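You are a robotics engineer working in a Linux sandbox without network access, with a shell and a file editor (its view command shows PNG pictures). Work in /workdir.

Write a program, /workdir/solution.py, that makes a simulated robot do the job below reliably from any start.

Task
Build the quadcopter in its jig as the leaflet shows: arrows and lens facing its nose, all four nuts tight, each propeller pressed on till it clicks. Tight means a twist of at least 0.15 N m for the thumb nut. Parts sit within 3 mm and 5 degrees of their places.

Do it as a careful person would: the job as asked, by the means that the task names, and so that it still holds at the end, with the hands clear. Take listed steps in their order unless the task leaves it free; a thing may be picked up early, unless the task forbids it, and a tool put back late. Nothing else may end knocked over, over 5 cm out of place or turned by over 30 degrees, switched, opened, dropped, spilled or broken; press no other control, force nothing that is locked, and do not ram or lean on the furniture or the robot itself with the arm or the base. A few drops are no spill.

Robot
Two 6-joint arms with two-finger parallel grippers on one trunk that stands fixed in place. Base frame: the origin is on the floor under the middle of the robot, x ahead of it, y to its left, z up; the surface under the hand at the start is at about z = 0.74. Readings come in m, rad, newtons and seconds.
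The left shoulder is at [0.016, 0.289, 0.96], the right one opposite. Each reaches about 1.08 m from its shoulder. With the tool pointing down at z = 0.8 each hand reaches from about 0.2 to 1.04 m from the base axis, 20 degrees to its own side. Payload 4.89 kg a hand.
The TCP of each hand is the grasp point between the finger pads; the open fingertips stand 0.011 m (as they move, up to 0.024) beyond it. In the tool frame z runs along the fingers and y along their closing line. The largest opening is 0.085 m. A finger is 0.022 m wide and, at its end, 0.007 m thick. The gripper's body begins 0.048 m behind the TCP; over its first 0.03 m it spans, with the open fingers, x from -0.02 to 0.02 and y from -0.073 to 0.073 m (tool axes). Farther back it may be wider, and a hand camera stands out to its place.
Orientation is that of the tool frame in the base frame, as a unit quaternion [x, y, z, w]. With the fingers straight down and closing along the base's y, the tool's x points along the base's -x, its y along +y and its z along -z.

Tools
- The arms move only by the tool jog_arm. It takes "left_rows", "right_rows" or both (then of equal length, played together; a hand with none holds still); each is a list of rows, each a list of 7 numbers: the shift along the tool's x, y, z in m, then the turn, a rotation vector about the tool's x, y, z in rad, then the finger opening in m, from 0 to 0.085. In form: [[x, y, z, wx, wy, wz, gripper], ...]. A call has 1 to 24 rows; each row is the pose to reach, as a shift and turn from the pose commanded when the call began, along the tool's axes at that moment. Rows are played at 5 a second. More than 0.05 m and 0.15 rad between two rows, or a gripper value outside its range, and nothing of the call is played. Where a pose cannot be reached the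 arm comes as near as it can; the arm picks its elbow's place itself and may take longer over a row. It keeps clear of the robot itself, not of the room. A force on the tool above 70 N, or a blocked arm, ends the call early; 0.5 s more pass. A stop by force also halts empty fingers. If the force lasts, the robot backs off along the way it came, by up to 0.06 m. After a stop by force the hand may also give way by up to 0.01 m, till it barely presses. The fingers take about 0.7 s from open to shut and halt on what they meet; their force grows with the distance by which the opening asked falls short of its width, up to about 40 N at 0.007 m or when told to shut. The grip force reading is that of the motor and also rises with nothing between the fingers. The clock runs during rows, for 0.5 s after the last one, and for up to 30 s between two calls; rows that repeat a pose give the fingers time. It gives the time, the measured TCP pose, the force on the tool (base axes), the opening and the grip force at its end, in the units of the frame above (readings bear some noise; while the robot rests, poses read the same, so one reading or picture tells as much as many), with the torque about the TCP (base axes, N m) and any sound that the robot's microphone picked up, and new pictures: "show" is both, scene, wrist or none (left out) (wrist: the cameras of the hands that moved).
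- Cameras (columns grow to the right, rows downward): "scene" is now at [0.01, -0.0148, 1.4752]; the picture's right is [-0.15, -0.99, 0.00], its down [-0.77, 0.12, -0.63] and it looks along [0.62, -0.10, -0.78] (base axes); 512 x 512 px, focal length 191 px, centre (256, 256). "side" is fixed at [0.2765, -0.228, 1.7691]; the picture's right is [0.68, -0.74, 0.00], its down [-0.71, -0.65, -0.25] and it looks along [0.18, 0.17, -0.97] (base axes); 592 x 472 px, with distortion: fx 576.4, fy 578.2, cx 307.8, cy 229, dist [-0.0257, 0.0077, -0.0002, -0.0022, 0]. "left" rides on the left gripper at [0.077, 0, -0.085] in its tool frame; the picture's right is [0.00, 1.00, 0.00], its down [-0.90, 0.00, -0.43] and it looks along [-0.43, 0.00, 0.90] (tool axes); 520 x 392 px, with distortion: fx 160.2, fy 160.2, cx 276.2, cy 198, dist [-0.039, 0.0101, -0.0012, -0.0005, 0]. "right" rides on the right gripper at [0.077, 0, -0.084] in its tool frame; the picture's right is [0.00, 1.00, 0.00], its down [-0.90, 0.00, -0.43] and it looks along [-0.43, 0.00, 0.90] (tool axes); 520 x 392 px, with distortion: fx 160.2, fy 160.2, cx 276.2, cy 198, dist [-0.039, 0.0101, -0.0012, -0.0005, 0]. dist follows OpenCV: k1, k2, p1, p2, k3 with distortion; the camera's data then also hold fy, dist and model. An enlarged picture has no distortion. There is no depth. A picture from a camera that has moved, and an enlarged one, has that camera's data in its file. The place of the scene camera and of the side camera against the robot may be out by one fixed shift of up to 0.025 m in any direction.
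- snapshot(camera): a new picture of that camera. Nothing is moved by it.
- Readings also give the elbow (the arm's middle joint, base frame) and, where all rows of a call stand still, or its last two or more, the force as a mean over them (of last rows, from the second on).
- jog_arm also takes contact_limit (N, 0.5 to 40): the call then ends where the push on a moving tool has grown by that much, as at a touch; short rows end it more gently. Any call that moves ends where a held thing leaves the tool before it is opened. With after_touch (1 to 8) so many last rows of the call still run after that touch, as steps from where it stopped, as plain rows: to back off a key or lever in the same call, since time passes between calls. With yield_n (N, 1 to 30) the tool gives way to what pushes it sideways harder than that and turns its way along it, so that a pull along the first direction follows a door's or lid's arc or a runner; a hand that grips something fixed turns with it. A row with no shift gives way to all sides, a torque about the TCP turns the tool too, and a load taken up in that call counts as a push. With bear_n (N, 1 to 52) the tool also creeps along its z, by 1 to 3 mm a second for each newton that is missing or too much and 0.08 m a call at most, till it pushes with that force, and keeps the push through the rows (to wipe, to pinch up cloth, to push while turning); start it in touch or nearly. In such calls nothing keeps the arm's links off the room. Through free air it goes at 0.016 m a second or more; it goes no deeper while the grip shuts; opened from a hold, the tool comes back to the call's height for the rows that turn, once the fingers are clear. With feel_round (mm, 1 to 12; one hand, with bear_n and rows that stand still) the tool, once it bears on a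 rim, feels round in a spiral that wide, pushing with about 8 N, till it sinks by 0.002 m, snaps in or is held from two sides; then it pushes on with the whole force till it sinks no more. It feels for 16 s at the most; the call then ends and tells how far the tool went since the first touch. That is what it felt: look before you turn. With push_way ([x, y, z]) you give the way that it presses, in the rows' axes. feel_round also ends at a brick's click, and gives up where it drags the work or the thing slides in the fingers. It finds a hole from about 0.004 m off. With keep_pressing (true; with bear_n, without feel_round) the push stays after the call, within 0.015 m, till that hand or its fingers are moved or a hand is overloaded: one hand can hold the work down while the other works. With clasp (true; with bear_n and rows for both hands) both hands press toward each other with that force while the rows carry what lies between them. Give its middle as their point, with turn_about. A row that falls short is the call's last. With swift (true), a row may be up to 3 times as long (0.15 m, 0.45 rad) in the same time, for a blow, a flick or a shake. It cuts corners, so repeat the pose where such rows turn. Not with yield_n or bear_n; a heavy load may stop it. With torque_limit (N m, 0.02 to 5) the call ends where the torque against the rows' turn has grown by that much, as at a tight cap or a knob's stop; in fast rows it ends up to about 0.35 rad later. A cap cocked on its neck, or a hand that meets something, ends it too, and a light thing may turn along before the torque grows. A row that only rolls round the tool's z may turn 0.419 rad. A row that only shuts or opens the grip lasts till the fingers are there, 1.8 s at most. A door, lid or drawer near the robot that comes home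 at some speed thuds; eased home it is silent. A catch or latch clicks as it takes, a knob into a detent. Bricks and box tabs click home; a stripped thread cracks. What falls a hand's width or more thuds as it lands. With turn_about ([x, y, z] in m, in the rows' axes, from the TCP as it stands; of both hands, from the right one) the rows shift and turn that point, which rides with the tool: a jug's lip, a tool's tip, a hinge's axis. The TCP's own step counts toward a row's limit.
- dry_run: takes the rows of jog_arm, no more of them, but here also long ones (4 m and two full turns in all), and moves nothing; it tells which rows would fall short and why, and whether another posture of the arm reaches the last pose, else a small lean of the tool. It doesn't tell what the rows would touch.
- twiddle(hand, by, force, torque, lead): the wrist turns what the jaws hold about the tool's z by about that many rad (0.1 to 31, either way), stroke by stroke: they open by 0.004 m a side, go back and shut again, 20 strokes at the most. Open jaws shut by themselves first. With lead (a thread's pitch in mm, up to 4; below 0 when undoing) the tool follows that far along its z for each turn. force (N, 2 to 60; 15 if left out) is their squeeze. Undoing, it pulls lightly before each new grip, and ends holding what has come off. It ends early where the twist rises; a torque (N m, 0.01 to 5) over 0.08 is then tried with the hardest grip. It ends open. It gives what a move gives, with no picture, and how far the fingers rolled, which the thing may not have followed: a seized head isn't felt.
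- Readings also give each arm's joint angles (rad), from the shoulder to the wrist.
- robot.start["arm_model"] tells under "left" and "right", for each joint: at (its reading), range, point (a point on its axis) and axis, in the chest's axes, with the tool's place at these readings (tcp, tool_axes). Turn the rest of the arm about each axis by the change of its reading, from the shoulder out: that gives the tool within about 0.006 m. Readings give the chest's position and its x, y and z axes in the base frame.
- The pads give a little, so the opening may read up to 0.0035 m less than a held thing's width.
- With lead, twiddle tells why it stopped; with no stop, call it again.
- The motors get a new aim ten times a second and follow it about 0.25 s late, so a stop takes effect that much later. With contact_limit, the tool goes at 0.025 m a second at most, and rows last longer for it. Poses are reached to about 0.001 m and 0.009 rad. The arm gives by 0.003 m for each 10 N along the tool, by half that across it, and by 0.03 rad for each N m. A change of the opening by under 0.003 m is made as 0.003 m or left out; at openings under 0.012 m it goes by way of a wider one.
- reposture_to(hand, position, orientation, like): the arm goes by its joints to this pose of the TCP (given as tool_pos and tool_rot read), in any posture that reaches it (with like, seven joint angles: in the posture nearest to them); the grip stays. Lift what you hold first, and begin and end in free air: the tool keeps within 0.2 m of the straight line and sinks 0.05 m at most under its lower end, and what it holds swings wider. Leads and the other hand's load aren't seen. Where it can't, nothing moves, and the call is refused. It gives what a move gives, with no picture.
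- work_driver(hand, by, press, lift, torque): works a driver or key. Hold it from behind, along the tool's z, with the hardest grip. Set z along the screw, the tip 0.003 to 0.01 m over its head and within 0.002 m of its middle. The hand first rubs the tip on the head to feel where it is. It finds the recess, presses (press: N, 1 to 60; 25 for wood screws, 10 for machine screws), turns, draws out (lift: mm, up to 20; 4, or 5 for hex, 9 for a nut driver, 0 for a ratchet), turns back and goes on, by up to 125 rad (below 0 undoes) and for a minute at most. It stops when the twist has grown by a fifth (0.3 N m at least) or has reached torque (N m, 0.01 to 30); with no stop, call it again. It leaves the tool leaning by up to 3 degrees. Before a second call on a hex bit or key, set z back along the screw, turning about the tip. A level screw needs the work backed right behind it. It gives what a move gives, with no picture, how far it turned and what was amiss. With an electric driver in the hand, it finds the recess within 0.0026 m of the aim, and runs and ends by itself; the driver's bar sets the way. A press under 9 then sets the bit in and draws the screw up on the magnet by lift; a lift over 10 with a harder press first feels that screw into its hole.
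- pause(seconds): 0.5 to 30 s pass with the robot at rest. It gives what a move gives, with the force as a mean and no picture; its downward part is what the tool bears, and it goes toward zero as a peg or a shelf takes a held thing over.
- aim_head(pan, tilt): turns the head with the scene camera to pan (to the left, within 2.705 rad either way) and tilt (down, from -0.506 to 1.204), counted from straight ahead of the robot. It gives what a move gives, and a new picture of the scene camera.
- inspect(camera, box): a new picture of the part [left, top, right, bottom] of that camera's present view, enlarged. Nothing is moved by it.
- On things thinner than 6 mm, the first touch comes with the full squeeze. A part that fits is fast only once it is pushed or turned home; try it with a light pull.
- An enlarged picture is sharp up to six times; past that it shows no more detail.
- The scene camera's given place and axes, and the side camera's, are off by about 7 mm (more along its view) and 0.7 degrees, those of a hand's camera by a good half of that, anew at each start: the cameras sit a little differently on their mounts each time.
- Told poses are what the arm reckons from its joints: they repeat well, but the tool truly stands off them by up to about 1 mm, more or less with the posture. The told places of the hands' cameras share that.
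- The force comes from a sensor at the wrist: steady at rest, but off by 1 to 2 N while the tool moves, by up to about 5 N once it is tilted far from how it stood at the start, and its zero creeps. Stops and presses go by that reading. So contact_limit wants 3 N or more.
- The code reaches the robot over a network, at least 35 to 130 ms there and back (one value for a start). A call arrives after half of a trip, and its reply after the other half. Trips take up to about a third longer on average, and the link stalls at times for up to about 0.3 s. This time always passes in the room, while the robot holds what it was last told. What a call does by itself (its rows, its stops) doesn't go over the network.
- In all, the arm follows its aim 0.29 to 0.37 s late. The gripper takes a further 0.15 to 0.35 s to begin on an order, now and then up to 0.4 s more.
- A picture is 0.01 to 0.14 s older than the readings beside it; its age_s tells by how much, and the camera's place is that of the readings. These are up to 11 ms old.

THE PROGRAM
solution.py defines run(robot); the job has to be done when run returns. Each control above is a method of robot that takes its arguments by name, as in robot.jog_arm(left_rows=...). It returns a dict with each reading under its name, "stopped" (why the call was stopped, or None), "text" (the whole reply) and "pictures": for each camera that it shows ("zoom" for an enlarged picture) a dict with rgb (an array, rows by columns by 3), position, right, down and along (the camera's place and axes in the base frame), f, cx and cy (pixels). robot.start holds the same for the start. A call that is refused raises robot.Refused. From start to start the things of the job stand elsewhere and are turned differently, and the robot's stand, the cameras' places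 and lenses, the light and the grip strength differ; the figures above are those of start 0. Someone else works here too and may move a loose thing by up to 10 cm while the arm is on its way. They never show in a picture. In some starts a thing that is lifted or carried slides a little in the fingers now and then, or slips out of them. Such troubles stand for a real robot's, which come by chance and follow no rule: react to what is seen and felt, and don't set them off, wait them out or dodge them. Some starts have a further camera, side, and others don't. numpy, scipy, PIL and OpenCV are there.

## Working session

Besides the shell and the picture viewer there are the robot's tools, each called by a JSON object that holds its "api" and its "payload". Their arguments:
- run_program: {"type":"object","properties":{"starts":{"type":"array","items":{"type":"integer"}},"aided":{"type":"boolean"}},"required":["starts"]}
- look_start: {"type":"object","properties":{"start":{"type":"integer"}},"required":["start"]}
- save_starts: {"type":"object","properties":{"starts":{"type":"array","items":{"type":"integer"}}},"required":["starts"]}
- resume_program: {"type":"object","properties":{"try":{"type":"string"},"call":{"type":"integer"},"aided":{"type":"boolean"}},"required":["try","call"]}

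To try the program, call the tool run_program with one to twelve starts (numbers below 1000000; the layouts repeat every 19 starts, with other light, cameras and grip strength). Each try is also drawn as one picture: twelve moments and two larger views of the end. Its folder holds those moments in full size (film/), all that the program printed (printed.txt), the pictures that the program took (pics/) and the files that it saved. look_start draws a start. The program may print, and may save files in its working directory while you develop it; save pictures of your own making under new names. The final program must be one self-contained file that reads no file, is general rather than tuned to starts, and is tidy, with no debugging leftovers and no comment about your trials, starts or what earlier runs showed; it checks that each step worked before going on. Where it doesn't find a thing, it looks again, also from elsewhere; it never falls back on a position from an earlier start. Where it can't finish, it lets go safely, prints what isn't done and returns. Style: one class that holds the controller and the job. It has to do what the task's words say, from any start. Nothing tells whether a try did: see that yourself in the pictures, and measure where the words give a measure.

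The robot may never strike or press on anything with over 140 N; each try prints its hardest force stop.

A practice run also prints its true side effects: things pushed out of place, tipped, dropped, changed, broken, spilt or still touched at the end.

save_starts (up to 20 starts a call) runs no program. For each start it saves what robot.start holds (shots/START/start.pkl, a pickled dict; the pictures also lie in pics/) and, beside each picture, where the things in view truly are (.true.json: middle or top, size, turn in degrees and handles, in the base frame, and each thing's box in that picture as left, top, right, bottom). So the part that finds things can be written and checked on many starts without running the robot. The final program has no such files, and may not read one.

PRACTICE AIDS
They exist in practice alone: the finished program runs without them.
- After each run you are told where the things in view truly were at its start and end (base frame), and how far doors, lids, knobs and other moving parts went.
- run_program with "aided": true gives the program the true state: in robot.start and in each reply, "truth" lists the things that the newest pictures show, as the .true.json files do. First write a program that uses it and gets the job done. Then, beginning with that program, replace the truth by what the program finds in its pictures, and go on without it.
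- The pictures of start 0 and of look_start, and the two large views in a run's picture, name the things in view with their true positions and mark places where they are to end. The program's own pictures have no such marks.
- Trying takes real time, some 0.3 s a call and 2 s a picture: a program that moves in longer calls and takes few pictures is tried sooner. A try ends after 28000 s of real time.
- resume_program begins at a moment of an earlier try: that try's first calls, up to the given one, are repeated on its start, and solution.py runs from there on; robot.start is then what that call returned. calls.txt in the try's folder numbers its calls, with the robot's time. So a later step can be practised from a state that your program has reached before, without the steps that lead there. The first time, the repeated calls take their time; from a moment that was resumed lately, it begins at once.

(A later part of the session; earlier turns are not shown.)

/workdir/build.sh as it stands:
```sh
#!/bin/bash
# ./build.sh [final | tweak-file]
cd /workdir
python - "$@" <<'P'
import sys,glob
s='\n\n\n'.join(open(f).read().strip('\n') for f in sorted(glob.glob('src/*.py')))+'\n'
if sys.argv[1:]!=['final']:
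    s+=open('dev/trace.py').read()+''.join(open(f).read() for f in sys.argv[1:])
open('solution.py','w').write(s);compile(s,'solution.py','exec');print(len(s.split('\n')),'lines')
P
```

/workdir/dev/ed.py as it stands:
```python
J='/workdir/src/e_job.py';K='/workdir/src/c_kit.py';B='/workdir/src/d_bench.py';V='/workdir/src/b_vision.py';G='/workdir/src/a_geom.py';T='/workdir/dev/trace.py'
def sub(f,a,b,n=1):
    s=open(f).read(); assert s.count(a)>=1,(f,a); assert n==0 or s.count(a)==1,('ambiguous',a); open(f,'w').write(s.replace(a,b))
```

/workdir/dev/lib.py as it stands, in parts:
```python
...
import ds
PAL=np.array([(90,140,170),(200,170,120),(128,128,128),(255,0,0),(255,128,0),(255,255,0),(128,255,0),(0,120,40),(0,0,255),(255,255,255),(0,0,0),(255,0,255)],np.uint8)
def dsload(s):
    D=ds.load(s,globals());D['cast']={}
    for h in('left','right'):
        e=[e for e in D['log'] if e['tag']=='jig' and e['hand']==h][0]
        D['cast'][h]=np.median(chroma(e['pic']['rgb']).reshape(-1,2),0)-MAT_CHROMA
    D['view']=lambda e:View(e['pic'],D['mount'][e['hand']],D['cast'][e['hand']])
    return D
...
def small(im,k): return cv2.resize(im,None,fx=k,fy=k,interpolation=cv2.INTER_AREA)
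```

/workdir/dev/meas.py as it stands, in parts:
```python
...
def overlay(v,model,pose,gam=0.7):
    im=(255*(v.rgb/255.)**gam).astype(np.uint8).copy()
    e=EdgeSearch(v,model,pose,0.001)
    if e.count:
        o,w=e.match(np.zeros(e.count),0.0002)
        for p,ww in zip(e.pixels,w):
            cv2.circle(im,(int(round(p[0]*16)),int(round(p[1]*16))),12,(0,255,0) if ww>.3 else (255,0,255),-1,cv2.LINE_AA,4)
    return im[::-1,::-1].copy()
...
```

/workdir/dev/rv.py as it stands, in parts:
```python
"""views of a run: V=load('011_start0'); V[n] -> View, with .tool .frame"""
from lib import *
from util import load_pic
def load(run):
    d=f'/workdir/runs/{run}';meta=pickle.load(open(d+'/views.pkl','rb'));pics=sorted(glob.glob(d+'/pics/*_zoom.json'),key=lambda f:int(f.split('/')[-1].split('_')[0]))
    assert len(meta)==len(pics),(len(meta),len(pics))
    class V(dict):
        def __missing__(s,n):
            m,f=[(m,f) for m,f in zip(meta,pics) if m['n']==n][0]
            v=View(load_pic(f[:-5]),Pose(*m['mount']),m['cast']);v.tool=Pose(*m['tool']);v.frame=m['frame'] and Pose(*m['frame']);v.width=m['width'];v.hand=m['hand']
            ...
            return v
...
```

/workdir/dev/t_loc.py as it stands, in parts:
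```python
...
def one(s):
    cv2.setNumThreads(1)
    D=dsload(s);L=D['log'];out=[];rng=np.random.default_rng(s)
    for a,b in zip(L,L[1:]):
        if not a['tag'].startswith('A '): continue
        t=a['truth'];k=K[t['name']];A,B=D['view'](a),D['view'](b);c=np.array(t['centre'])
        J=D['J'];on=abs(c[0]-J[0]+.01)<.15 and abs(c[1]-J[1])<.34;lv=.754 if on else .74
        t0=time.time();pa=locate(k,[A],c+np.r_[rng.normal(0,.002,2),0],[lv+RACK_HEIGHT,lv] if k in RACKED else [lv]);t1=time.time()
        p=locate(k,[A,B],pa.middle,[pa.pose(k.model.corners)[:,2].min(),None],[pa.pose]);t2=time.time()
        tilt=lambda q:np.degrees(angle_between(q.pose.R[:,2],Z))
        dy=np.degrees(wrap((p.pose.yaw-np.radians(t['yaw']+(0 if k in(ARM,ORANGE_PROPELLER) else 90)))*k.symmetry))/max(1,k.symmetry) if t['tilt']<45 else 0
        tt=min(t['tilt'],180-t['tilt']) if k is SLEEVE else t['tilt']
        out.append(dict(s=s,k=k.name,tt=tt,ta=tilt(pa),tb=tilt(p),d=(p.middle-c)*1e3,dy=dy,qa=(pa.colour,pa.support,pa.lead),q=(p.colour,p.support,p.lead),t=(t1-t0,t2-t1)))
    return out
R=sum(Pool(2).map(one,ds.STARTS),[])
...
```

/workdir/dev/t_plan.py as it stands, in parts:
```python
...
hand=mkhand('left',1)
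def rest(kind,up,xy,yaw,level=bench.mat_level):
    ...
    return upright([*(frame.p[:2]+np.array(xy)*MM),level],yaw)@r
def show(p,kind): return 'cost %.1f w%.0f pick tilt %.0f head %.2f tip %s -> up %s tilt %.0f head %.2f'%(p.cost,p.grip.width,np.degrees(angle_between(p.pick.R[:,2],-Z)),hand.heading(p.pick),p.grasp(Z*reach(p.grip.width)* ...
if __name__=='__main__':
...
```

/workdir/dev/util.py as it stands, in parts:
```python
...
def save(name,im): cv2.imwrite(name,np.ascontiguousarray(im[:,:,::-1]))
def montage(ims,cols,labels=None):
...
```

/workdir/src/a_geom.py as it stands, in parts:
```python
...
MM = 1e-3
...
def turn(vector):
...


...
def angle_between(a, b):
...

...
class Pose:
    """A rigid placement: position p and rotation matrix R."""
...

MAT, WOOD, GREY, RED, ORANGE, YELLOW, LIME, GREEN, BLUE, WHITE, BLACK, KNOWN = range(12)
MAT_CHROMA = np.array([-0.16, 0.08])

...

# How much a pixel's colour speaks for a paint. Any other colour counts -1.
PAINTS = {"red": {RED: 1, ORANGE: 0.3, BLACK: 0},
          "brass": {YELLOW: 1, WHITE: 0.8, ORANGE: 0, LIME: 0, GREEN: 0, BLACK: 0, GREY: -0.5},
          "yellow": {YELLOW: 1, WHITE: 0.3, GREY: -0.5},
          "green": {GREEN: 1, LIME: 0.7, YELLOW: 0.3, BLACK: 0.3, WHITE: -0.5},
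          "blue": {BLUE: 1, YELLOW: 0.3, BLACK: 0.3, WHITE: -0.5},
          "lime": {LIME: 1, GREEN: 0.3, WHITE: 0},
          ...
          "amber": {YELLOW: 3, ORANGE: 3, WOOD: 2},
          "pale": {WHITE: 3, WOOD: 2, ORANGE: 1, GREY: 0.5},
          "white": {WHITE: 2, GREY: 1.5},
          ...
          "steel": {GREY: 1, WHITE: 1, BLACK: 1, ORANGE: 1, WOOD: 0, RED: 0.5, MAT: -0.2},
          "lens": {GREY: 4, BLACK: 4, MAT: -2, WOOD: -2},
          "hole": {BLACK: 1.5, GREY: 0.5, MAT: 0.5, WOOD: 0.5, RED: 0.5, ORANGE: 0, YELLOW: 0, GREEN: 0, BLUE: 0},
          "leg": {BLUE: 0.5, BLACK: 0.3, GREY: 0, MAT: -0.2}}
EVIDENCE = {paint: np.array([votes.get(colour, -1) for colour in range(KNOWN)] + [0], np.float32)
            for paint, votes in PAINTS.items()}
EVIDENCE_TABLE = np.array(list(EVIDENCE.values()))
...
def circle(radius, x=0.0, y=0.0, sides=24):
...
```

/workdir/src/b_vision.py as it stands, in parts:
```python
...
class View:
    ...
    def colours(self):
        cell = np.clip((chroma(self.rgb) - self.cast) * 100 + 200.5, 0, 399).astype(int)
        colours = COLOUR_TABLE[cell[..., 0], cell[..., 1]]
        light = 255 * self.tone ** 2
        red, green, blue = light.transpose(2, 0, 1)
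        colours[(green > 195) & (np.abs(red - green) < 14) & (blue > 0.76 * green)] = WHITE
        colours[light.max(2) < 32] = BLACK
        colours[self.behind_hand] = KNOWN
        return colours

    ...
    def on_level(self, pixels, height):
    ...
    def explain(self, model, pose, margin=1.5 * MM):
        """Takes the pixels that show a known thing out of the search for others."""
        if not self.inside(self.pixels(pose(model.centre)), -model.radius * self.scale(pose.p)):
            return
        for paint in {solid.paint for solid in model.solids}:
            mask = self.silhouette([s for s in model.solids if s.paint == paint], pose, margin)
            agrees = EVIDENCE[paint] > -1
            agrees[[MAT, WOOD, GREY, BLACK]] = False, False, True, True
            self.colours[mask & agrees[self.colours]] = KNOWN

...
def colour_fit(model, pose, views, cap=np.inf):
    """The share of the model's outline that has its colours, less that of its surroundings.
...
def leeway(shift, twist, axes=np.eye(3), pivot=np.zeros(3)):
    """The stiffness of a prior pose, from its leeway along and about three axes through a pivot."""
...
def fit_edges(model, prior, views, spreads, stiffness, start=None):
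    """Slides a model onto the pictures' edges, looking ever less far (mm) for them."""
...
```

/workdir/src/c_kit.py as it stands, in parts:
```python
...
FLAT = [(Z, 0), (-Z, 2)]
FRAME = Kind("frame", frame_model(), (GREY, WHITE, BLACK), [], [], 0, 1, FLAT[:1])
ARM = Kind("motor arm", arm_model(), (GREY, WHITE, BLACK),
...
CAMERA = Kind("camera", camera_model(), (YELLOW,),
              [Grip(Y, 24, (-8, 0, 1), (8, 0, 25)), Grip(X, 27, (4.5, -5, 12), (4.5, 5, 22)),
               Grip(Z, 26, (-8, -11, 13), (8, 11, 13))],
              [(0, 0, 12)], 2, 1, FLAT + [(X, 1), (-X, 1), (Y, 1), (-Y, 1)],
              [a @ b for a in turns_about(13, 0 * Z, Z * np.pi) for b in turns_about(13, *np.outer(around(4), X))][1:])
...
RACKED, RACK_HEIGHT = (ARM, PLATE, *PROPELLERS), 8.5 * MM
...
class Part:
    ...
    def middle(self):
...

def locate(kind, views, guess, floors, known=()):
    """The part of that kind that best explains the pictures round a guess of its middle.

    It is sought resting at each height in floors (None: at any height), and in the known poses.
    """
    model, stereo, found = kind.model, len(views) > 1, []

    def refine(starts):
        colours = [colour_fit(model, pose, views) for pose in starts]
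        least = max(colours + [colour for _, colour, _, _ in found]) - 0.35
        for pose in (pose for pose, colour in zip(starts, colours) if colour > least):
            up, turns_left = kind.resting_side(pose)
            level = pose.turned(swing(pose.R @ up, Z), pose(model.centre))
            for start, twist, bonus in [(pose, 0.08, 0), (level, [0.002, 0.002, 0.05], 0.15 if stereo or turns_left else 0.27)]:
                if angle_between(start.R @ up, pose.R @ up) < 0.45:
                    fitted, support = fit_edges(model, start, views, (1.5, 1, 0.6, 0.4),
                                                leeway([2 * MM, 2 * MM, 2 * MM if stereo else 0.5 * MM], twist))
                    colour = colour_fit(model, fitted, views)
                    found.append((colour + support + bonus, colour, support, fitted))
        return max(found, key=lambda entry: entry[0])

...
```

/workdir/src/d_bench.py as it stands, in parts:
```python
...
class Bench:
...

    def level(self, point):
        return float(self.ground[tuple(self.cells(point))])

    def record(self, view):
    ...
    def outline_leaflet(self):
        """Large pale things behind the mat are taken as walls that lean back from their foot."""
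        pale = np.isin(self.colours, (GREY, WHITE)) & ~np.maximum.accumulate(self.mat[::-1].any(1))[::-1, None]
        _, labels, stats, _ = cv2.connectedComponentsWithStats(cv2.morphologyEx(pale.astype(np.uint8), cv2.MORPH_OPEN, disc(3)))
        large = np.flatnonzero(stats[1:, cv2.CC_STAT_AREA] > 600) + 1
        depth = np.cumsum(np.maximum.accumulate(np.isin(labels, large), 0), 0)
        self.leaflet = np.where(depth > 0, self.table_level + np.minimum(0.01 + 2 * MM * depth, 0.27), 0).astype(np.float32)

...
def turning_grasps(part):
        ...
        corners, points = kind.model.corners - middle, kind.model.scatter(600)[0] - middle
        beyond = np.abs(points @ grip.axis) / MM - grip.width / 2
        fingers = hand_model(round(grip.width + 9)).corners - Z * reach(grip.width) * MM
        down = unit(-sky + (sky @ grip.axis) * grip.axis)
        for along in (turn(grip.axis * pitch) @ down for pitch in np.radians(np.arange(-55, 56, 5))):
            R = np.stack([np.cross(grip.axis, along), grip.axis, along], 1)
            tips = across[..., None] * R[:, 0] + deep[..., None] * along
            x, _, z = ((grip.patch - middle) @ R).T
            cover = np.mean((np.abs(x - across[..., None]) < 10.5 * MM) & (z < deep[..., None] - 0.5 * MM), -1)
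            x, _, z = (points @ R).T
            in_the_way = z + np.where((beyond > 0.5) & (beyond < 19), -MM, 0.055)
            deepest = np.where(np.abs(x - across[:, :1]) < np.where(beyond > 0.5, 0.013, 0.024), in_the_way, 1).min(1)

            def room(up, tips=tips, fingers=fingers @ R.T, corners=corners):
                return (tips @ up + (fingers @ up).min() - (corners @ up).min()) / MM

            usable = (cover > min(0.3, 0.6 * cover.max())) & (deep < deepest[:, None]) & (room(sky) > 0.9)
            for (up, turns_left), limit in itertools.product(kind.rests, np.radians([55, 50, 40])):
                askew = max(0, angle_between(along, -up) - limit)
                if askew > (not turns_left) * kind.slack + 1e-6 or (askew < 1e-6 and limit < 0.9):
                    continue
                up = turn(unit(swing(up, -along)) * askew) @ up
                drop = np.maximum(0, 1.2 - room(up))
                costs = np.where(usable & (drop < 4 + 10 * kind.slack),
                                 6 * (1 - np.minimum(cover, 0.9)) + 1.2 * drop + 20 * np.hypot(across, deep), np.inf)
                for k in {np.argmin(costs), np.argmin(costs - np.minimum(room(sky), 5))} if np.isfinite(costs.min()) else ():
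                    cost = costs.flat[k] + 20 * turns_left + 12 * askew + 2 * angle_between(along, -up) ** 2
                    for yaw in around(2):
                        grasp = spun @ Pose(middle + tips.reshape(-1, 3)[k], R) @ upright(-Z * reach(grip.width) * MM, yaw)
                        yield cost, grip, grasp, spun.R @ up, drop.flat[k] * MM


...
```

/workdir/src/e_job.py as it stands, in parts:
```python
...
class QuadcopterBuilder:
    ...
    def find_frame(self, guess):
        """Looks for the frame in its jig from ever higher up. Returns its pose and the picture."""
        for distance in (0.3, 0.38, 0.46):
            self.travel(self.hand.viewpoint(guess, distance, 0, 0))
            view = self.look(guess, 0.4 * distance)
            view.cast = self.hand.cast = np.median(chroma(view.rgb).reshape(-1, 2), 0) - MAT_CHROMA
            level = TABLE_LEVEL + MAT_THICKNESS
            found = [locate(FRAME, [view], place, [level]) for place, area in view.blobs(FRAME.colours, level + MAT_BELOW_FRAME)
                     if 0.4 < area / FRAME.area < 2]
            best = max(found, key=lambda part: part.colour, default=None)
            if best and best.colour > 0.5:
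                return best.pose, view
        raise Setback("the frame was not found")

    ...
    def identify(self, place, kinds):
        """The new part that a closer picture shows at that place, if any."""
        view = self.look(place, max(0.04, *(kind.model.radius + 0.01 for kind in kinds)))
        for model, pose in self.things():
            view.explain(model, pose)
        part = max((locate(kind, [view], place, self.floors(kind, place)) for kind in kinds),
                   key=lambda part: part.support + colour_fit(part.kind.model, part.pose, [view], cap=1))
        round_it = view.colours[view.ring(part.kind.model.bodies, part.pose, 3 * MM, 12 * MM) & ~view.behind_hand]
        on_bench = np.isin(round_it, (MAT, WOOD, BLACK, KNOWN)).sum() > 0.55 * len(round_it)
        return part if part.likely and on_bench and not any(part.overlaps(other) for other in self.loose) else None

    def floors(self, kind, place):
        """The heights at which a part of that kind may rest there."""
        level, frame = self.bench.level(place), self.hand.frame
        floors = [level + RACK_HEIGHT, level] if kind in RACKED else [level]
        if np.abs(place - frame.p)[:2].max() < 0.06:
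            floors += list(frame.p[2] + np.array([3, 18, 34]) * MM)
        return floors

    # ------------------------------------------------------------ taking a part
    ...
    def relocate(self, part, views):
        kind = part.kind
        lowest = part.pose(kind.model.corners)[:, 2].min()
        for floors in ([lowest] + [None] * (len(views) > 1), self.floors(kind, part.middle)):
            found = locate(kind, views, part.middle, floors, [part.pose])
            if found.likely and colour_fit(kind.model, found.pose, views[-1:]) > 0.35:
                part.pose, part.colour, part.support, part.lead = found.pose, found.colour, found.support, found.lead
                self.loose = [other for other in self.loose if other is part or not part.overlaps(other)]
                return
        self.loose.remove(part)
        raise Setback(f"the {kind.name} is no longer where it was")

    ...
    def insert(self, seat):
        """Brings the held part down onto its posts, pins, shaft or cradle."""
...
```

View /workdir/view/m.png

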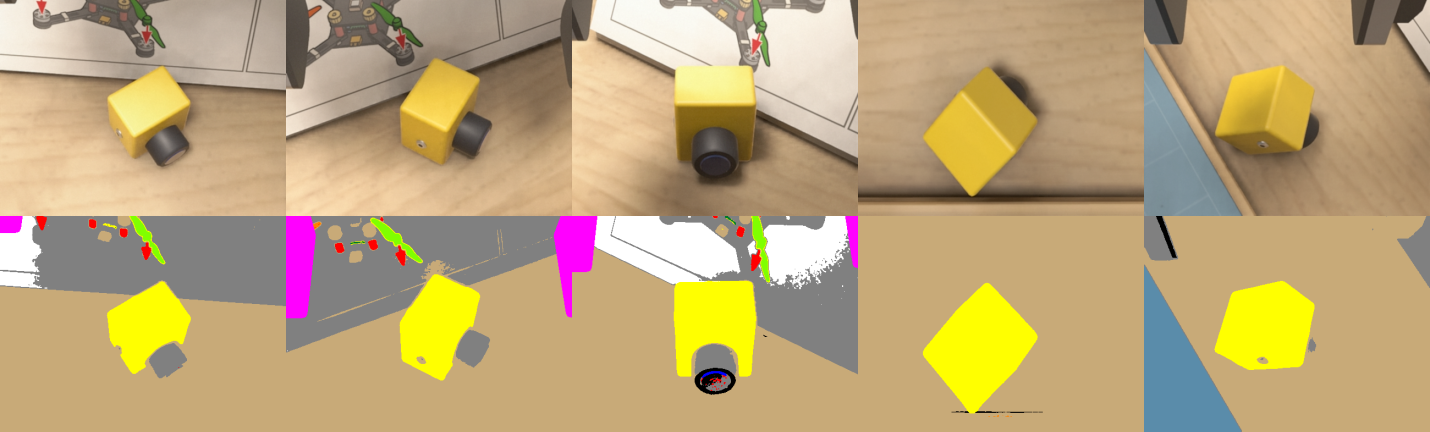

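```bash
cd /workdir && cat > dev/camset.py <<'P'
"""camera test cases: (name, views, true tilt, floor, guess)"""
from rv import *
import re,os
def cases():
    out=[]
    for s in ds.STARTS:
        D=dsload(s);L=D['log']
        for a,b in zip(L,L[1:]):
            if a['tag'].startswith('A ') and a['truth']['name']=='flight camera':
                c=np.array(a['truth']['centre']);J=D['J'];on=abs(c[0]-J[0]+.01)<.15 and abs(c[1]-J[1])<.34
                out.append((f'9_{s}',[D['view'](a),D['view'](b)],a['truth']['tilt'],.754 if on else .74,c))
    for s in range(38,44):
        V=load(f'011_start{s}');log=open(f'/workdir/runs/011_start{s}/log.txt').read()
        for blk in log.split('== ')[1:]:
            m=re.findall(r'c(\d+) +reloc (\d) camera \[(.*?)\] tilt (\S+) yaw (\S+)',blk)
            if len(m)>=2:
                vs=[V[int(x[0])] for x in m];f=vs[0].frame;p=np.array(m[-1][2].split(),float)*MM;tilt=float(m[-1][3])
                c=f(p)+np.r_[0,0,.013*np.cos(np.radians(tilt))]
                if tilt>45 and tilt<135: c=None
                out.append((f'11_{s}_{m[0][0]}',vs,tilt,f.p[2]-(.0135 if abs(p[0])<.153 else .0275),c))
    return out
if __name__=='__main__':
    C=cases()
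    for c in C:
        for v in c[1]: v.colours
    for c in C: print(c[0],len(c[1]),c[2],end=' | ')
P
cd dev; python camset.py; cat > /tmp/t1.py <<'P'
import sys;sys.path.insert(0,'/workdir/dev')
from camset import *
ims=[]
for n,vs,t,fl,c in cases():
    v=vs[1];light=(255*v.tone**2).max(2);m=np.median(light[~v.behind_hand]);r=light/m
    im=(255*(v.rgb/255.)**.8).astype(np.uint8)
    d=np.zeros_like(im);d[r<.65]=(0,0,160);d[r<.55]=(0,200,0);d[r<.45]=(255,255,255);d[v.colours==YELLOW]=(120,100,0);d[(v.colours==GREY)&(r>=.65)]=(255,0,0)
    ims.append(np.hstack([small(im[::-1,::-1],.3),small(d[::-1,::-1],.3)]))
save('/workdir/view/m.png',montage(ims,4))
P
python /tmp/t1.py
```

```text
9_20 2 180 | 9_22 2 0 | 9_23 2 0 | 9_25 2 0 | 9_26 2 90 | 9_27 2 0 | 9_30 2 90 | 9_31 2 0 | 9_32 2 0 | 9_34 2 0 | 9_36 2 180 | 9_37 2 49 | 11_38_254 3 0.1 | 11_39_274 3 0.1 | 11_39_307 3 180.0 | 11_39_330 3 90.1 | 11_39_352 3 0.1 | 11_40_269 3 0.1 | 11_41_104 3 0.0 | 11_41_290 3 0.1 | 11_42_274 3 0.1 | 11_43_277 3 0.2 | 
```

View /workdir/view/m.png

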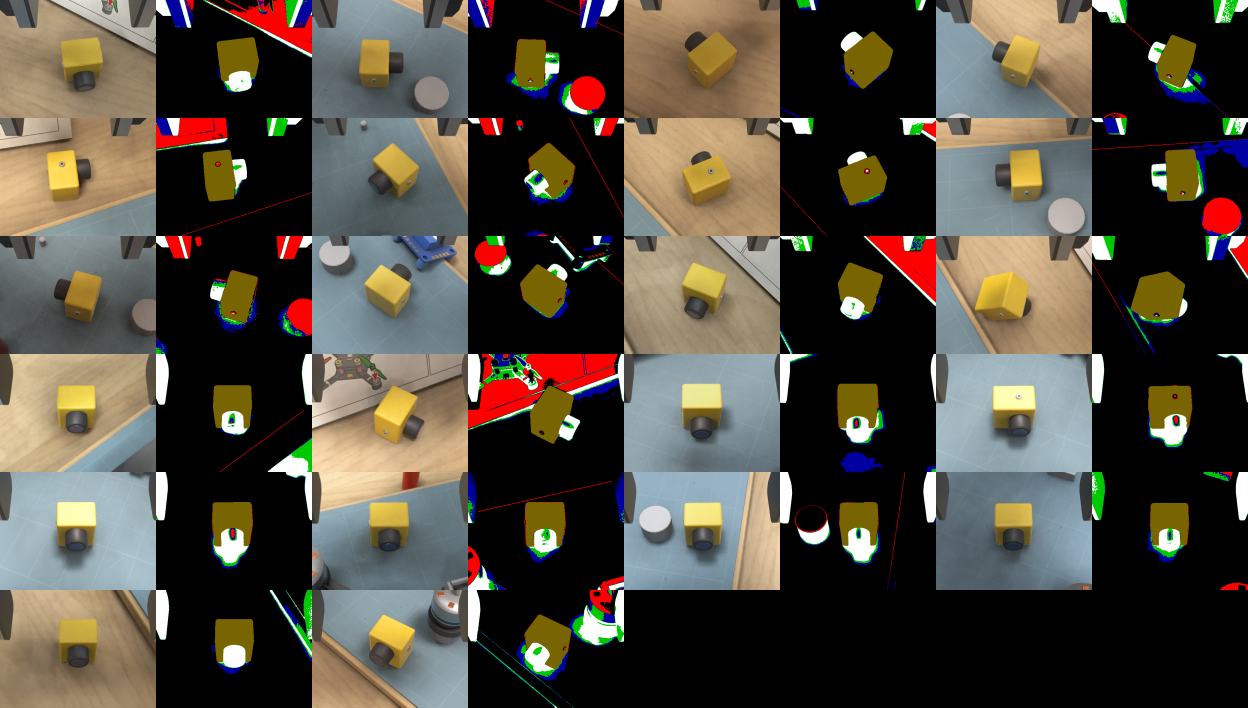

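```bash
cd /workdir && cat > /tmp/e2.py <<'P'
import sys;sys.path.insert(0,'dev')
from ed import *
sub(G,"MAT, WOOD, GREY, RED, ORANGE, YELLOW, LIME, GREEN, BLUE, WHITE, BLACK, KNOWN = range(12)\n","MAT, WOOD, GREY, RED, ORANGE, YELLOW, LIME, GREEN, BLUE, WHITE, BLACK, PALE, KNOWN = range(13)\nNEUTRAL = (GREY, PALE, WHITE, BLACK)\n")
sub(G,"# How much a pixel's colour speaks for a paint. Any other colour counts -1.","# How much a pixel's colour speaks for a paint. Unless named, pale grey counts as grey and any other colour as -1.")
sub(G,'''"lens": {GREY: 4, BLACK: 4, MAT: -2, WOOD: -2},''','''"lens": {GREY: 4, BLACK: 4, PALE: -0.5, MAT: -2, WOOD: -2, YELLOW: -3},''')
sub(G,'''"pale": {WHITE: 3''','''"cream": {WHITE: 3''')
sub(K,'"pale"','"cream"',0)
sub(G,'''EVIDENCE = {paint: np.array([votes.get(colour, -1) for colour in range(KNOWN)] + [0], np.float32)
            for paint, votes in PAINTS.items()}''','''EVIDENCE = {paint: np.array([{PALE: votes.get(GREY, -1), KNOWN: 0, **votes}.get(colour, -1) for colour in range(KNOWN + 1)],
                            np.float32) for paint, votes in PAINTS.items()}''')
sub(V,'''        colours[(green > 195)''','''        colours[(colours == GREY) & (light.max(2) > 0.72 * np.median(light.max(2)))] = PALE
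        colours[(green > 195)''')
sub(V,"agrees[[MAT, WOOD, GREY, BLACK]] = False, False, True, True","agrees[[MAT, WOOD]], agrees[[GREY, PALE, BLACK]] = False, True")
sub(K,"(GREY, WHITE, BLACK)","NEUTRAL",0)
sub(B,"np.isin(self.colours, (GREY, WHITE))","np.isin(self.colours, (GREY, PALE, WHITE))")
sub(B,'''    def level(self, point):
        return float(self.ground[tuple(self.cells(point))])
''','''    def levels(self, point, radius):
        """The heights of the bench round a point, lowest first."""
        cells = self.cells(circle(radius, *point[:2], sides=8))
        return np.unique(self.ground[cells[:, 0], cells[:, 1]]).tolist()
''')
sub(K,'''def locate(kind, views, guess, floors, known=()):
    """The part of that kind that best explains the pictures round a guess of its middle.

    It is sought resting at each height in floors (None: at any height), and in the known poses.
''','''def locate(kind, views, guess, ground, floors, known=()):
    """The part of that kind, above the ground, that best explains the pictures round a guess of its middle.

    It is sought resting at each height in floors (None: at any height), and in the known poses.
''')
sub(K,'''                    colour = colour_fit(model, fitted, views)
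                    found.append((colour + support + bonus, colour, support, fitted))''','''                    colour = colour_fit(model, fitted, views)
                    sunk = np.clip((ground - fitted(model.corners)[:, 2].min()) / MM - 2, 0, 4)
                    found.append((colour + support + bonus - 0.15 * sunk, colour, support, fitted))''')
sub(J,"locate(FRAME, [view], place, [level])","locate(FRAME, [view], place, 0, [level])")
sub(J,"locate(kind, [view], place, self.floors(kind, place))","locate(kind, [view], place, *self.floors(kind, place))")
sub(J,'''        """The heights at which a part of that kind may rest there."""
        level, frame = self.bench.level(place), self.hand.frame
        floors = [level + RACK_HEIGHT, level] if kind in RACKED else [level]
        if np.abs(place - frame.p)[:2].max() < 0.06:
            floors += list(frame.p[2] + np.array([3, 18, 34]) * MM)
        return floors
''','''        """The height of the ground there, and the heights at which a part of that kind may rest."""
        floors, frame = self.bench.levels(place, min(kind.model.radius, 0.025)), self.hand.frame
        if kind in RACKED:
            floors.append(self.bench.mat_level + RACK_HEIGHT)
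        if np.abs(place - frame.p)[:2].max() < 0.06:
            floors += list(frame.p[2] + np.array([3, 18, 34]) * MM)
        return floors[0], floors
''')
sub(J,'''        lowest = part.pose(kind.model.corners)[:, 2].min()
        for floors in ([lowest] + [None] * (len(views) > 1), self.floors(kind, part.middle)):
            found = locate(kind, views, part.middle, floors, [part.pose])
''','''        lowest, (ground, any_floor) = part.pose(kind.model.corners)[:, 2].min(), self.floors(kind, part.middle)
        for floors in ([max(lowest, ground)] + [None] * (len(views) > 1), any_floor):
            found = locate(kind, views, part.middle, ground, floors, [part.pose])
''')
sub(T,"(255,255,255),(0,0,0),(255,0,255)]","(255,255,255),(0,0,0),(190,190,190),(255,0,255)]")
sub('/workdir/dev/lib.py',"(255,255,255),(0,0,0),(255,0,255)]","(255,255,255),(0,0,0),(190,190,190),(255,0,255)]")
sub('/workdir/dev/t_loc.py',"0],[lv+RACK","0],lv,[lv+RACK");sub('/workdir/dev/t_loc.py',"pa.middle,[pa","pa.middle,lv,[pa")
sub('/workdir/dev/t_plan.py',"bench.level(p.target(kind.model.centre))","bench.levels(p.target(kind.model.centre),.001)[0]")
P
python /tmp/e2.py; cat > dev/t_cam.py <<'P'
from camset import *
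from multiprocessing import Pool
C=cases()
def one(i):
    cv2.setNumThreads(1)
    n,vs,t,fl,c=C[i]
    if n=='11_39_274': t=180
    c=vs[0].on_level(vs[0].size/2,fl+.012)
    s='%s true %.0f:'%(n,t);p=None;bad=0
    for k in range(1,len(vs)+1):
        p=locate(CAMERA,vs[:k],c,fl,[fl]) if not p else locate(CAMERA,vs[:k],p.middle,fl,[max(fl,p.pose(CAMERA.model.corners)[:,2].min()),None],[p.pose])
        tl=np.degrees(angle_between(p.pose.R[:,2],Z));s+='  %.0f c%.2f s%.2f l%.2f%s'%(tl,p.colour,p.support,p.lead,' XX'*(abs(tl-t)>8))
    return s
print('\n'.join(Pool(2).map(one,range(len(C)))))
P
cd dev; time python t_cam.py
```

```text
multiprocessing.pool.RemoteTraceback: 
"""
Traceback (most recent call last):
  File "/workdir/dev/t_cam.py", line 12, in one
    tl=np.degrees(angle_between(p.pose.R[:,2],Z));s+='  %.0f c%.2f s%.2f l%.2f%s'%(tl,p.colour,p.support,p.lead,' XX'*(abs(tl-t)>8))
                                                                                                                ~~~~~^^~~~~~~~~~~~~
TypeError: can't multiply sequence by non-int of type 'numpy.bool'
"""

The above exception was the direct cause of the following exception:

Traceback (most recent call last):
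  File "/workdir/dev/t_cam.py", line 14, in <module>
    print('\n'.join(Pool(2).map(one,range(len(C)))))
                    ~~~~~~~~~~~^^^^^^^^^^^^^^^^^^^
TypeError: can't multiply sequence by non-int of type 'numpy.bool'

real	0m4.051s
user	0m6.083s
sys	0m0.374s
```

```bash
cd /workdir/dev; sed -i "s/' XX'\*(abs(tl-t)>8)/' XX'*int(abs(tl-t)>8)/" t_cam.py; time python t_cam.py 2>&1 | tail -30
```

```text
9_20 true 180:  180 c1.37 s0.63 l0.16  180 c1.26 s0.60 l0.24
9_22 true 0:  0 c1.57 s0.62 l0.09  0 c1.50 s0.64 l0.08
9_23 true 0:  0 c1.33 s0.58 l0.03  0 c1.23 s0.61 l0.01
9_25 true 0:  0 c1.50 s0.36 l0.12  0 c1.34 s0.54 l0.08
9_26 true 90:  90 c1.33 s0.44 l0.09  90 c1.22 s0.44 l0.16
9_27 true 0:  0 c1.52 s0.64 l0.12  0 c1.42 s0.56 l0.20
9_30 true 90:  90 c1.32 s0.58 l0.16  90 c1.15 s0.58 l0.30
9_31 true 0:  0 c1.47 s0.61 l0.05  0 c1.42 s0.62 l0.09
9_32 true 0:  0 c1.52 s0.62 l0.08  0 c1.39 s0.58 l0.12
9_34 true 0:  0 c1.55 s0.67 l0.16  0 c1.39 s0.62 l0.09
9_36 true 180:  180 c1.40 s0.59 l0.09  180 c1.23 s0.55 l0.18
9_37 true 49:  76 c0.98 s0.61 l0.09 XX  90 c0.80 s0.33 l0.01 XX
11_38_254 true 0:  0 c1.39 s0.51 l0.05  0 c1.32 s0.44 l0.14  0 c1.26 s0.47 l0.15
11_39_274 true 180:  169 c1.23 s0.44 l0.13 XX  180 c1.15 s0.49 l0.19  180 c1.19 s0.49 l0.30
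11_39_307 true 180:  180 c1.51 s0.63 l0.11  180 c1.40 s0.51 l0.24  180 c1.34 s0.52 l0.25
11_39_330 true 90:  90 c1.42 s0.52 l0.15  90 c1.28 s0.53 l0.36  90 c1.27 s0.51 l0.22
11_39_352 true 0:  0 c1.56 s0.54 l0.12  0 c1.39 s0.47 l0.17  0 c1.32 s0.49 l0.16
11_40_269 true 0:  0 c1.52 s0.54 l0.07  0 c1.42 s0.48 l0.17  0 c1.39 s0.48 l0.23
11_41_104 true 0:  0 c1.52 s0.52 l0.03  0 c1.43 s0.48 l0.19  0 c1.40 s0.52 l0.22
11_41_290 true 0:  0 c1.56 s0.68 l0.08  0 c1.49 s0.59 l0.25  0 c1.39 s0.59 l0.25
11_42_274 true 0:  0 c1.39 s0.50 l0.04  0 c1.36 s0.49 l0.15  0 c1.26 s0.52 l0.15
11_43_277 true 0:  0 c1.52 s0.57 l0.09  0 c1.46 s0.58 l0.26  0 c1.34 s0.58 l0.19
real	0m46.683s
user	1m23.602s
sys	0m1.650s
```

```bash
cd /workdir && cat > /tmp/t1.py <<'P'
import sys;sys.path.insert(0,'/workdir/dev')
from camset import *
n,vs,t,fl,c=[x for x in cases() if x[0]=='9_37'][0]
m=CAMERA.model;ims=[]
for yaw in (-45,135,45,-135):
    R=turn(Z*np.radians(yaw))@turn(Y*np.radians(49));p=Pose(c-R@m.centre,R)
    q,s=fit_edges(m,p,vs,(3,2,1.5,1,.6,.4),leeway(3*MM,.08))
    print(yaw,colour_fit(m,q,vs),s,(q(m.corners)[:,2].min()-fl)*1e3,np.degrees(angle_between(q.R[:,2],Z)),colour_fit(m,q,vs[:1]))
    if yaw in(-45,):ims+=[overlay(v,[(m,q)]) for v in vs]
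p=locate(CAMERA,vs[:1],c,fl,[fl]);ims+=[overlay(v,[(m,p.pose)]) for v in vs];print((p.pose(m.corners)[:,2].min()-fl)*1e3)
save('/workdir/view/m.png',montage([small(i,.6) for i in ims],4))
P
python /tmp/t1.py
```

```text
-45 0.8050247056054196 0.48926996863206607 -0.7838324036325561 48.25117596040539 0.7888406066143865
135 0.5910323347760651 0.3544101366842557 0.028254324433985012 27.58703382966251 0.6414400726709375
45 0.6990719734706985 0.34547053982487347 2.9626614968573106 70.91541565350049 0.5933856398259442
-135 0.11663205135235988 0.3101614070157837 2.388156615340531 30.10954364227569 0.17021142250381943
-1.3947913505927279
```

View /workdir/view/m.png

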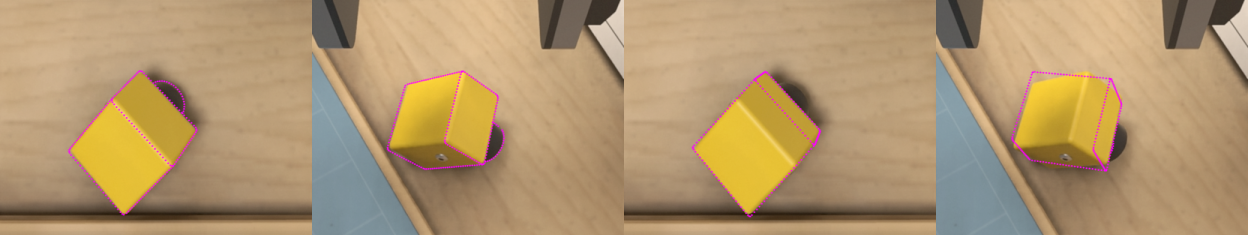

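```bash
cd /workdir && cat > /tmp/e2.py <<'P'
import sys;sys.path.insert(0,'dev')
from ed import *
sub(V,'''        colours[(colours == GREY) & (light.max(2) > 0.72 * np.median(light.max(2)))] = PALE
''','''        shade = light.max(2) / np.median(light.max(2))
        colours[(colours == GREY) & (shade > 0.72)] = PALE
        colours[(colours == WOOD) & (shade < 0.45)] = BLACK
''')
sub(K,"FLAT + [(X, 1), (-X, 1), (Y, 1), (-Y, 1)],","FLAT + [(X, 1), (-X, 1), (Y, 1), (-Y, 1), (turn(-Y * 0.85) @ Z, 1)],")
P
python /tmp/e2.py; cd dev; python t_cam.py 2>&1 | grep "9_2[03]\|9_37\|XX\|39_274\|42_"; python t_plan.py 2>&1 | cut -c1-210
```

```text
9_20 true 180:  180 c1.56 s0.63 l0.15  180 c1.54 s0.60 l0.35
9_23 true 0:  0 c1.61 s0.58 l0.09  0 c1.43 s0.61 l0.10
9_37 true 49:  49 c1.12 s0.48 l0.18  49 c1.07 s0.49 l0.61
11_39_274 true 180:  180 c1.36 s0.51 l0.45  180 c1.35 s0.49 l0.30  180 c1.41 s0.49 l0.38
11_42_274 true 0:  0 c1.59 s0.50 l0.08  0 c1.61 s0.49 l0.22  0 c1.46 s0.52 l0.24
sleeve [1. 0. 0.] 0.3 10 cost 11.2 w13 pick tilt 45 head 0.30 tip [ 2.47  0.   12.85] -> up (array([ 0.,  0., -1.]), 'gap 0.0') tilt 45 head 0.00 1.2s
sleeve [1. 0. 0.] 3.4 10 cost 11.2 w13 pick tilt 45 head 0.26 tip [ 2.47  0.   12.15] -> up (array([0., 0., 1.]), 'gap 0.0') tilt 45 head 0.00 1.2s
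thumb nut [1. 0. 0.] 0.3 10 cost 11.0 w19 pick tilt 35 head 0.30 tip [-2.38  0.    9.78] -> up (array([0., 0., 1.]), 'gap 0.3') tilt 55 head 0.00 1.4s
thumb nut [1. 0. 0.] 3.4 10 cost 10.2 w19 pick tilt 55 head 0.26 tip [0.25 0.   7.61] -> up (array([0., 0., 1.]), 'gap 0.0') tilt 35 head 0.00 1.4s
thumb nut [-0. -0. -1.] 0.3 10 cost 36.2 w19 pick tilt 45 head -0.22 tip [-1.84 -1.06  5.46] -> up (array([0.9, 0.5, 0. ]), 'gap 1.3') tilt 45 head -0.26 1.8s
thumb nut [-0. -0. -1.] 3.4 10 cost 36.2 w19 pick tilt 45 head -0.27 tip [1.84 1.06 5.46] -> up (array([-0.9, -0.5,  0. ]), 'gap 1.3') tilt 45 head -0.26 2.0s
camera [1. 0. 0.] 0.3 10 cost 10.8 w24 pick tilt 45 head 0.30 tip [-0.71  0.    9.46] -> up (array([0., 0., 1.]), 'gap 0.0') tilt 45 head 0.00 1.6s
camera [1. 0. 0.] 3.4 10 cost 10.8 w24 pick tilt 45 head 0.26 tip [-0.71  0.    9.46] -> up (array([0., 0., 1.]), 'gap 0.0') tilt 45 head 0.00 1.4s
camera [-1. -0. -0.] 0.3 10 cost 9.3 w24 pick tilt 50 head 0.30 tip [6.67 0.   8.16] -> up (array([0., 0., 1.]), 'gap 0.0') tilt 40 head 0.00 1.5s
camera [-1. -0. -0.] 3.4 10 cost 9.9 w24 pick tilt 40 head 0.26 tip [8.82 0.   9.51] -> up (array([0., 0., 1.]), 'gap 0.0') tilt 50 head -0.00 1.4s
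camera [0. 1. 0.] 0.3 10 cost 8.8 w27 pick tilt 45 head -1.27 tip [ 4.5  -3.54 13.46] -> up (array([0., 0., 1.]), 'gap 0.0') tilt 45 head -0.79 1.6s
camera [0. 1. 0.] 3.4 10 cost 8.8 w27 pick tilt 45 head -1.31 tip [ 4.5  -3.54 13.46] -> up (array([0., 0., 1.]), 'gap 0.0') tilt 45 head -0.79 1.6s
camera [-0. -0. -1.] 0.3 10 cost 32.6 w27 pick tilt 45 head -1.27 tip [ 4.5  -3.18 17.35] -> up (array([0., 1., 0.]), 'gap 0.0') tilt 45 head -0.39 1.5s
camera [-0. -0. -1.] 3.4 10 cost 32.5 w24 pick tilt 45 head 0.26 tip [ 7.42  0.   17.6 ] -> up (array([-1.,  0.,  0.]), 'gap 0.0') tilt 45 head 0.00 1.5s
speed controller [-0. -0. -1.] 0.3 10 cost 28.6 w41 pick tilt 55 head 0.30 tip [-1.06  0.    5.93] -> up (array([-0.9,  0. ,  0.3]), 'gap 0.0') tilt 55 head -0.00 1.2s
speed controller [-0. -0. -1.] 3.4 10 cost 28.6 w41 pick tilt 55 head 0.26 tip [1.06 0.   5.93] -> up (array([0.9, 0. , 0.3]), 'gap 0.0') tilt 55 head -0.00 1.3s
motor arm [0. 1. 0.] 0.3 10 cost 8.8 w28 pick tilt 45 head -1.27 tip [91.7  -5.66 16.09] -> up (array([0., 0., 1.]), 'gap 0.0') tilt 45 head -0.79 1.4s
motor arm [0. 1. 0.] 3.4 10 cost 8.8 w28 pick tilt 45 head -1.31 tip [91.7  -5.66 16.09] -> up (array([0., 0., 1.]), 'gap 0.0') tilt 45 head -1.18 1.5s
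motor arm [-0. -0. -1.] 0.3 6 cost 45.0 w16 pick tilt 0 head 0.30 tip [47.   0.   6.5] -> up (array([ 0.,  0., -1.]), 'gap 0.0') tilt 0 head 0.00 0.6s
motor arm [-0. -0. -1.] 3.4 6 cost 44.9 w16 pick tilt 0 head 0.26 tip [47.   0.   6.5] -> up (array([ 0.,  0., -1.]), 'gap 0.0') tilt 0 head 0.00 0.6s
top plate [-0. -0. -1.] 0.3 10 cost 28.3 w72 pick tilt 55 head 0.30 tip [0.41 0.   1.79] -> up (array([-0.9,  0. ,  0.3]), 'gap 0.0') tilt 55 head -0.00 1.1s
top plate [-0. -0. -1.] 3.4 10 cost 28.3 w72 pick tilt 55 head 0.26 tip [-0.82  0.    2.07] -> up (array([0.9, 0. , 0.3]), 'gap 0.0') tilt 55 head 0.00 1.1s
green propeller [-0. -0. -1.] 0.3 8 cost 25.1 w15 pick tilt 55 head 0.30 tip [5.   0.   5.84] -> up (array([-0.9,  0. ,  0.3]), 'gap 0.0') tilt 55 head -0.00 0.9s
green propeller [-0. -0. -1.] 3.4 8 cost 25.0 w15 pick tilt 55 head 0.26 tip [-5.    0.    5.84] -> up (array([0.9, 0. , 0.3]), 'gap 0.0') tilt 55 head -0.00 0.7s
green propeller [0. 0. 1.] 0.3 8 cost 5.4 w15 pick tilt 5 head 0.30 tip [10.4   0.    1.89] -> up (array([0., 0., 1.]), 'gap 0.3') tilt 5 head 0.00 0.7s
green propeller [0. 0. 1.] 3.4 8 cost 5.4 w15 pick tilt 5 head 0.26 tip [-10.4    0.     1.89] -> up (array([0., 0., 1.]), 'gap 0.3') tilt 5 head 0.00 0.7s
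green propeller [0. 1. 0.] 0.3 10 cost 16.6 w16 pick tilt 25 head 0.30 tip [-5.53 -2.39  8.  ] -> up (array([0.2, 0.5, 0.8]), 'gap 0.0') tilt 55 head 0.35 1.0s
green propeller [0. 1. 0.] 3.4 10 cost 17.4 w16 pick tilt 15 head 0.26 tip [ 1.04 -3.86  8.  ] -> up (array([-0.2,  0.7,  0.6]), 'gap 0.0') tilt 40 head 0.26 0.9s
speed controller [0.96 0.   0.27] 0.3 10 cost 10.1 w41 pick tilt 40 head 0.30 tip [-3.62  0.    6.14] -> up (array([0., 0., 1.]), 'gap 0.0') tilt 34 head 0.00 1.0s
speed controller [0.96 0.   0.27] 3.4 10 cost 9.3 w41 pick tilt 55 head 0.26 tip [-1.32  0.    4.12] -> up (array([0., 0., 1.]), 'gap 0.0') tilt 19 head 0.00 1.0s
top plate [0. 0. 1.] 0.3 4 cost 5.5 w18 pick tilt 0 head 0.30 tip [0.   0.   4.75] -> up (array([0., 0., 1.]), 'gap 0.0') tilt 0 head -0.00 0.6s
top plate [0. 0. 1.] 3.4 4 cost 5.5 w18 pick tilt 0 head 0.26 tip [0.   0.   4.75] -> up (array([0., 0., 1.]), 'gap 0.0') tilt 0 head -0.00 0.6s
motor arm [0. 0. 1.] 0.3 10 cost 5.2 w28 pick tilt 0 head -1.27 tip [91.7  0.  10.5] -> up (array([0., 0., 1.]), 'gap 0.0') tilt 0 head -0.79 1.1s
motor arm [0. 0. 1.] 3.4 10 cost 5.1 w28 pick tilt 0 head -1.31 tip [91.7  0.  10.5] -> up (array([0., 0., 1.]), 'gap 0.0') tilt 0 head -0.79 1.0s
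```

```bash
cd /workdir && cat > /tmp/e2.py <<'P'
import sys;sys.path.insert(0,'dev')
from ed import *
sub(B,"< 10.5 * MM) & (z <","< 9.5 * MM) & (z <")
sub(B,"+ 20 * np.hypot(across, deep), np.inf)","+ np.hypot(100 * across, 20 * deep), np.inf)")
P
python /tmp/e2.py; cd dev; python t_plan.py 2>&1 | awk 'NR%2' | cut -c1-150 | sed 's/array//;s/head [-0-9.]*//g' | sed -n '1,3p;8p;13p'; cd ..; ./build.sh
```

```text
sleeve [1. 0. 0.] 0.3 10 cost 11.9 w13 pick tilt 45  tip [ 2.47  0.   10.03] -> up (([ 0.,  0., -1.]), 'gap 0.0') tilt 45  1.5s
thumb nut [1. 0. 0.] 0.3 10 cost 11.1 w19 pick tilt 35  tip [-2.38  0.    9.78] -> up (([0., 0., 1.]), 'gap 0.3') tilt 55  1.4s
thumb nut [-0. -0. -1.] 0.3 10 cost 36.6 w19 pick tilt 45  tip [-1.84 -1.06  5.46] -> up (([0.9, 0.5, 0. ]), 'gap 1.3') tilt 45 
speed controller [-0. -0. -1.] 0.3 10 cost 28.6 w41 pick tilt 55  tip [-2.87  0.    5.89] -> up (([-0.9,  0. ,  0.3]), 'gap 0.0') tilt 5
green propeller [0. 0. 1.] 0.3 8 cost 5.6 w15 pick tilt 0  tip [0. 0. 2.] -> up (([0., 0., 1.]), 'gap 0.0') tilt 0  0.8s
1981 lines
```

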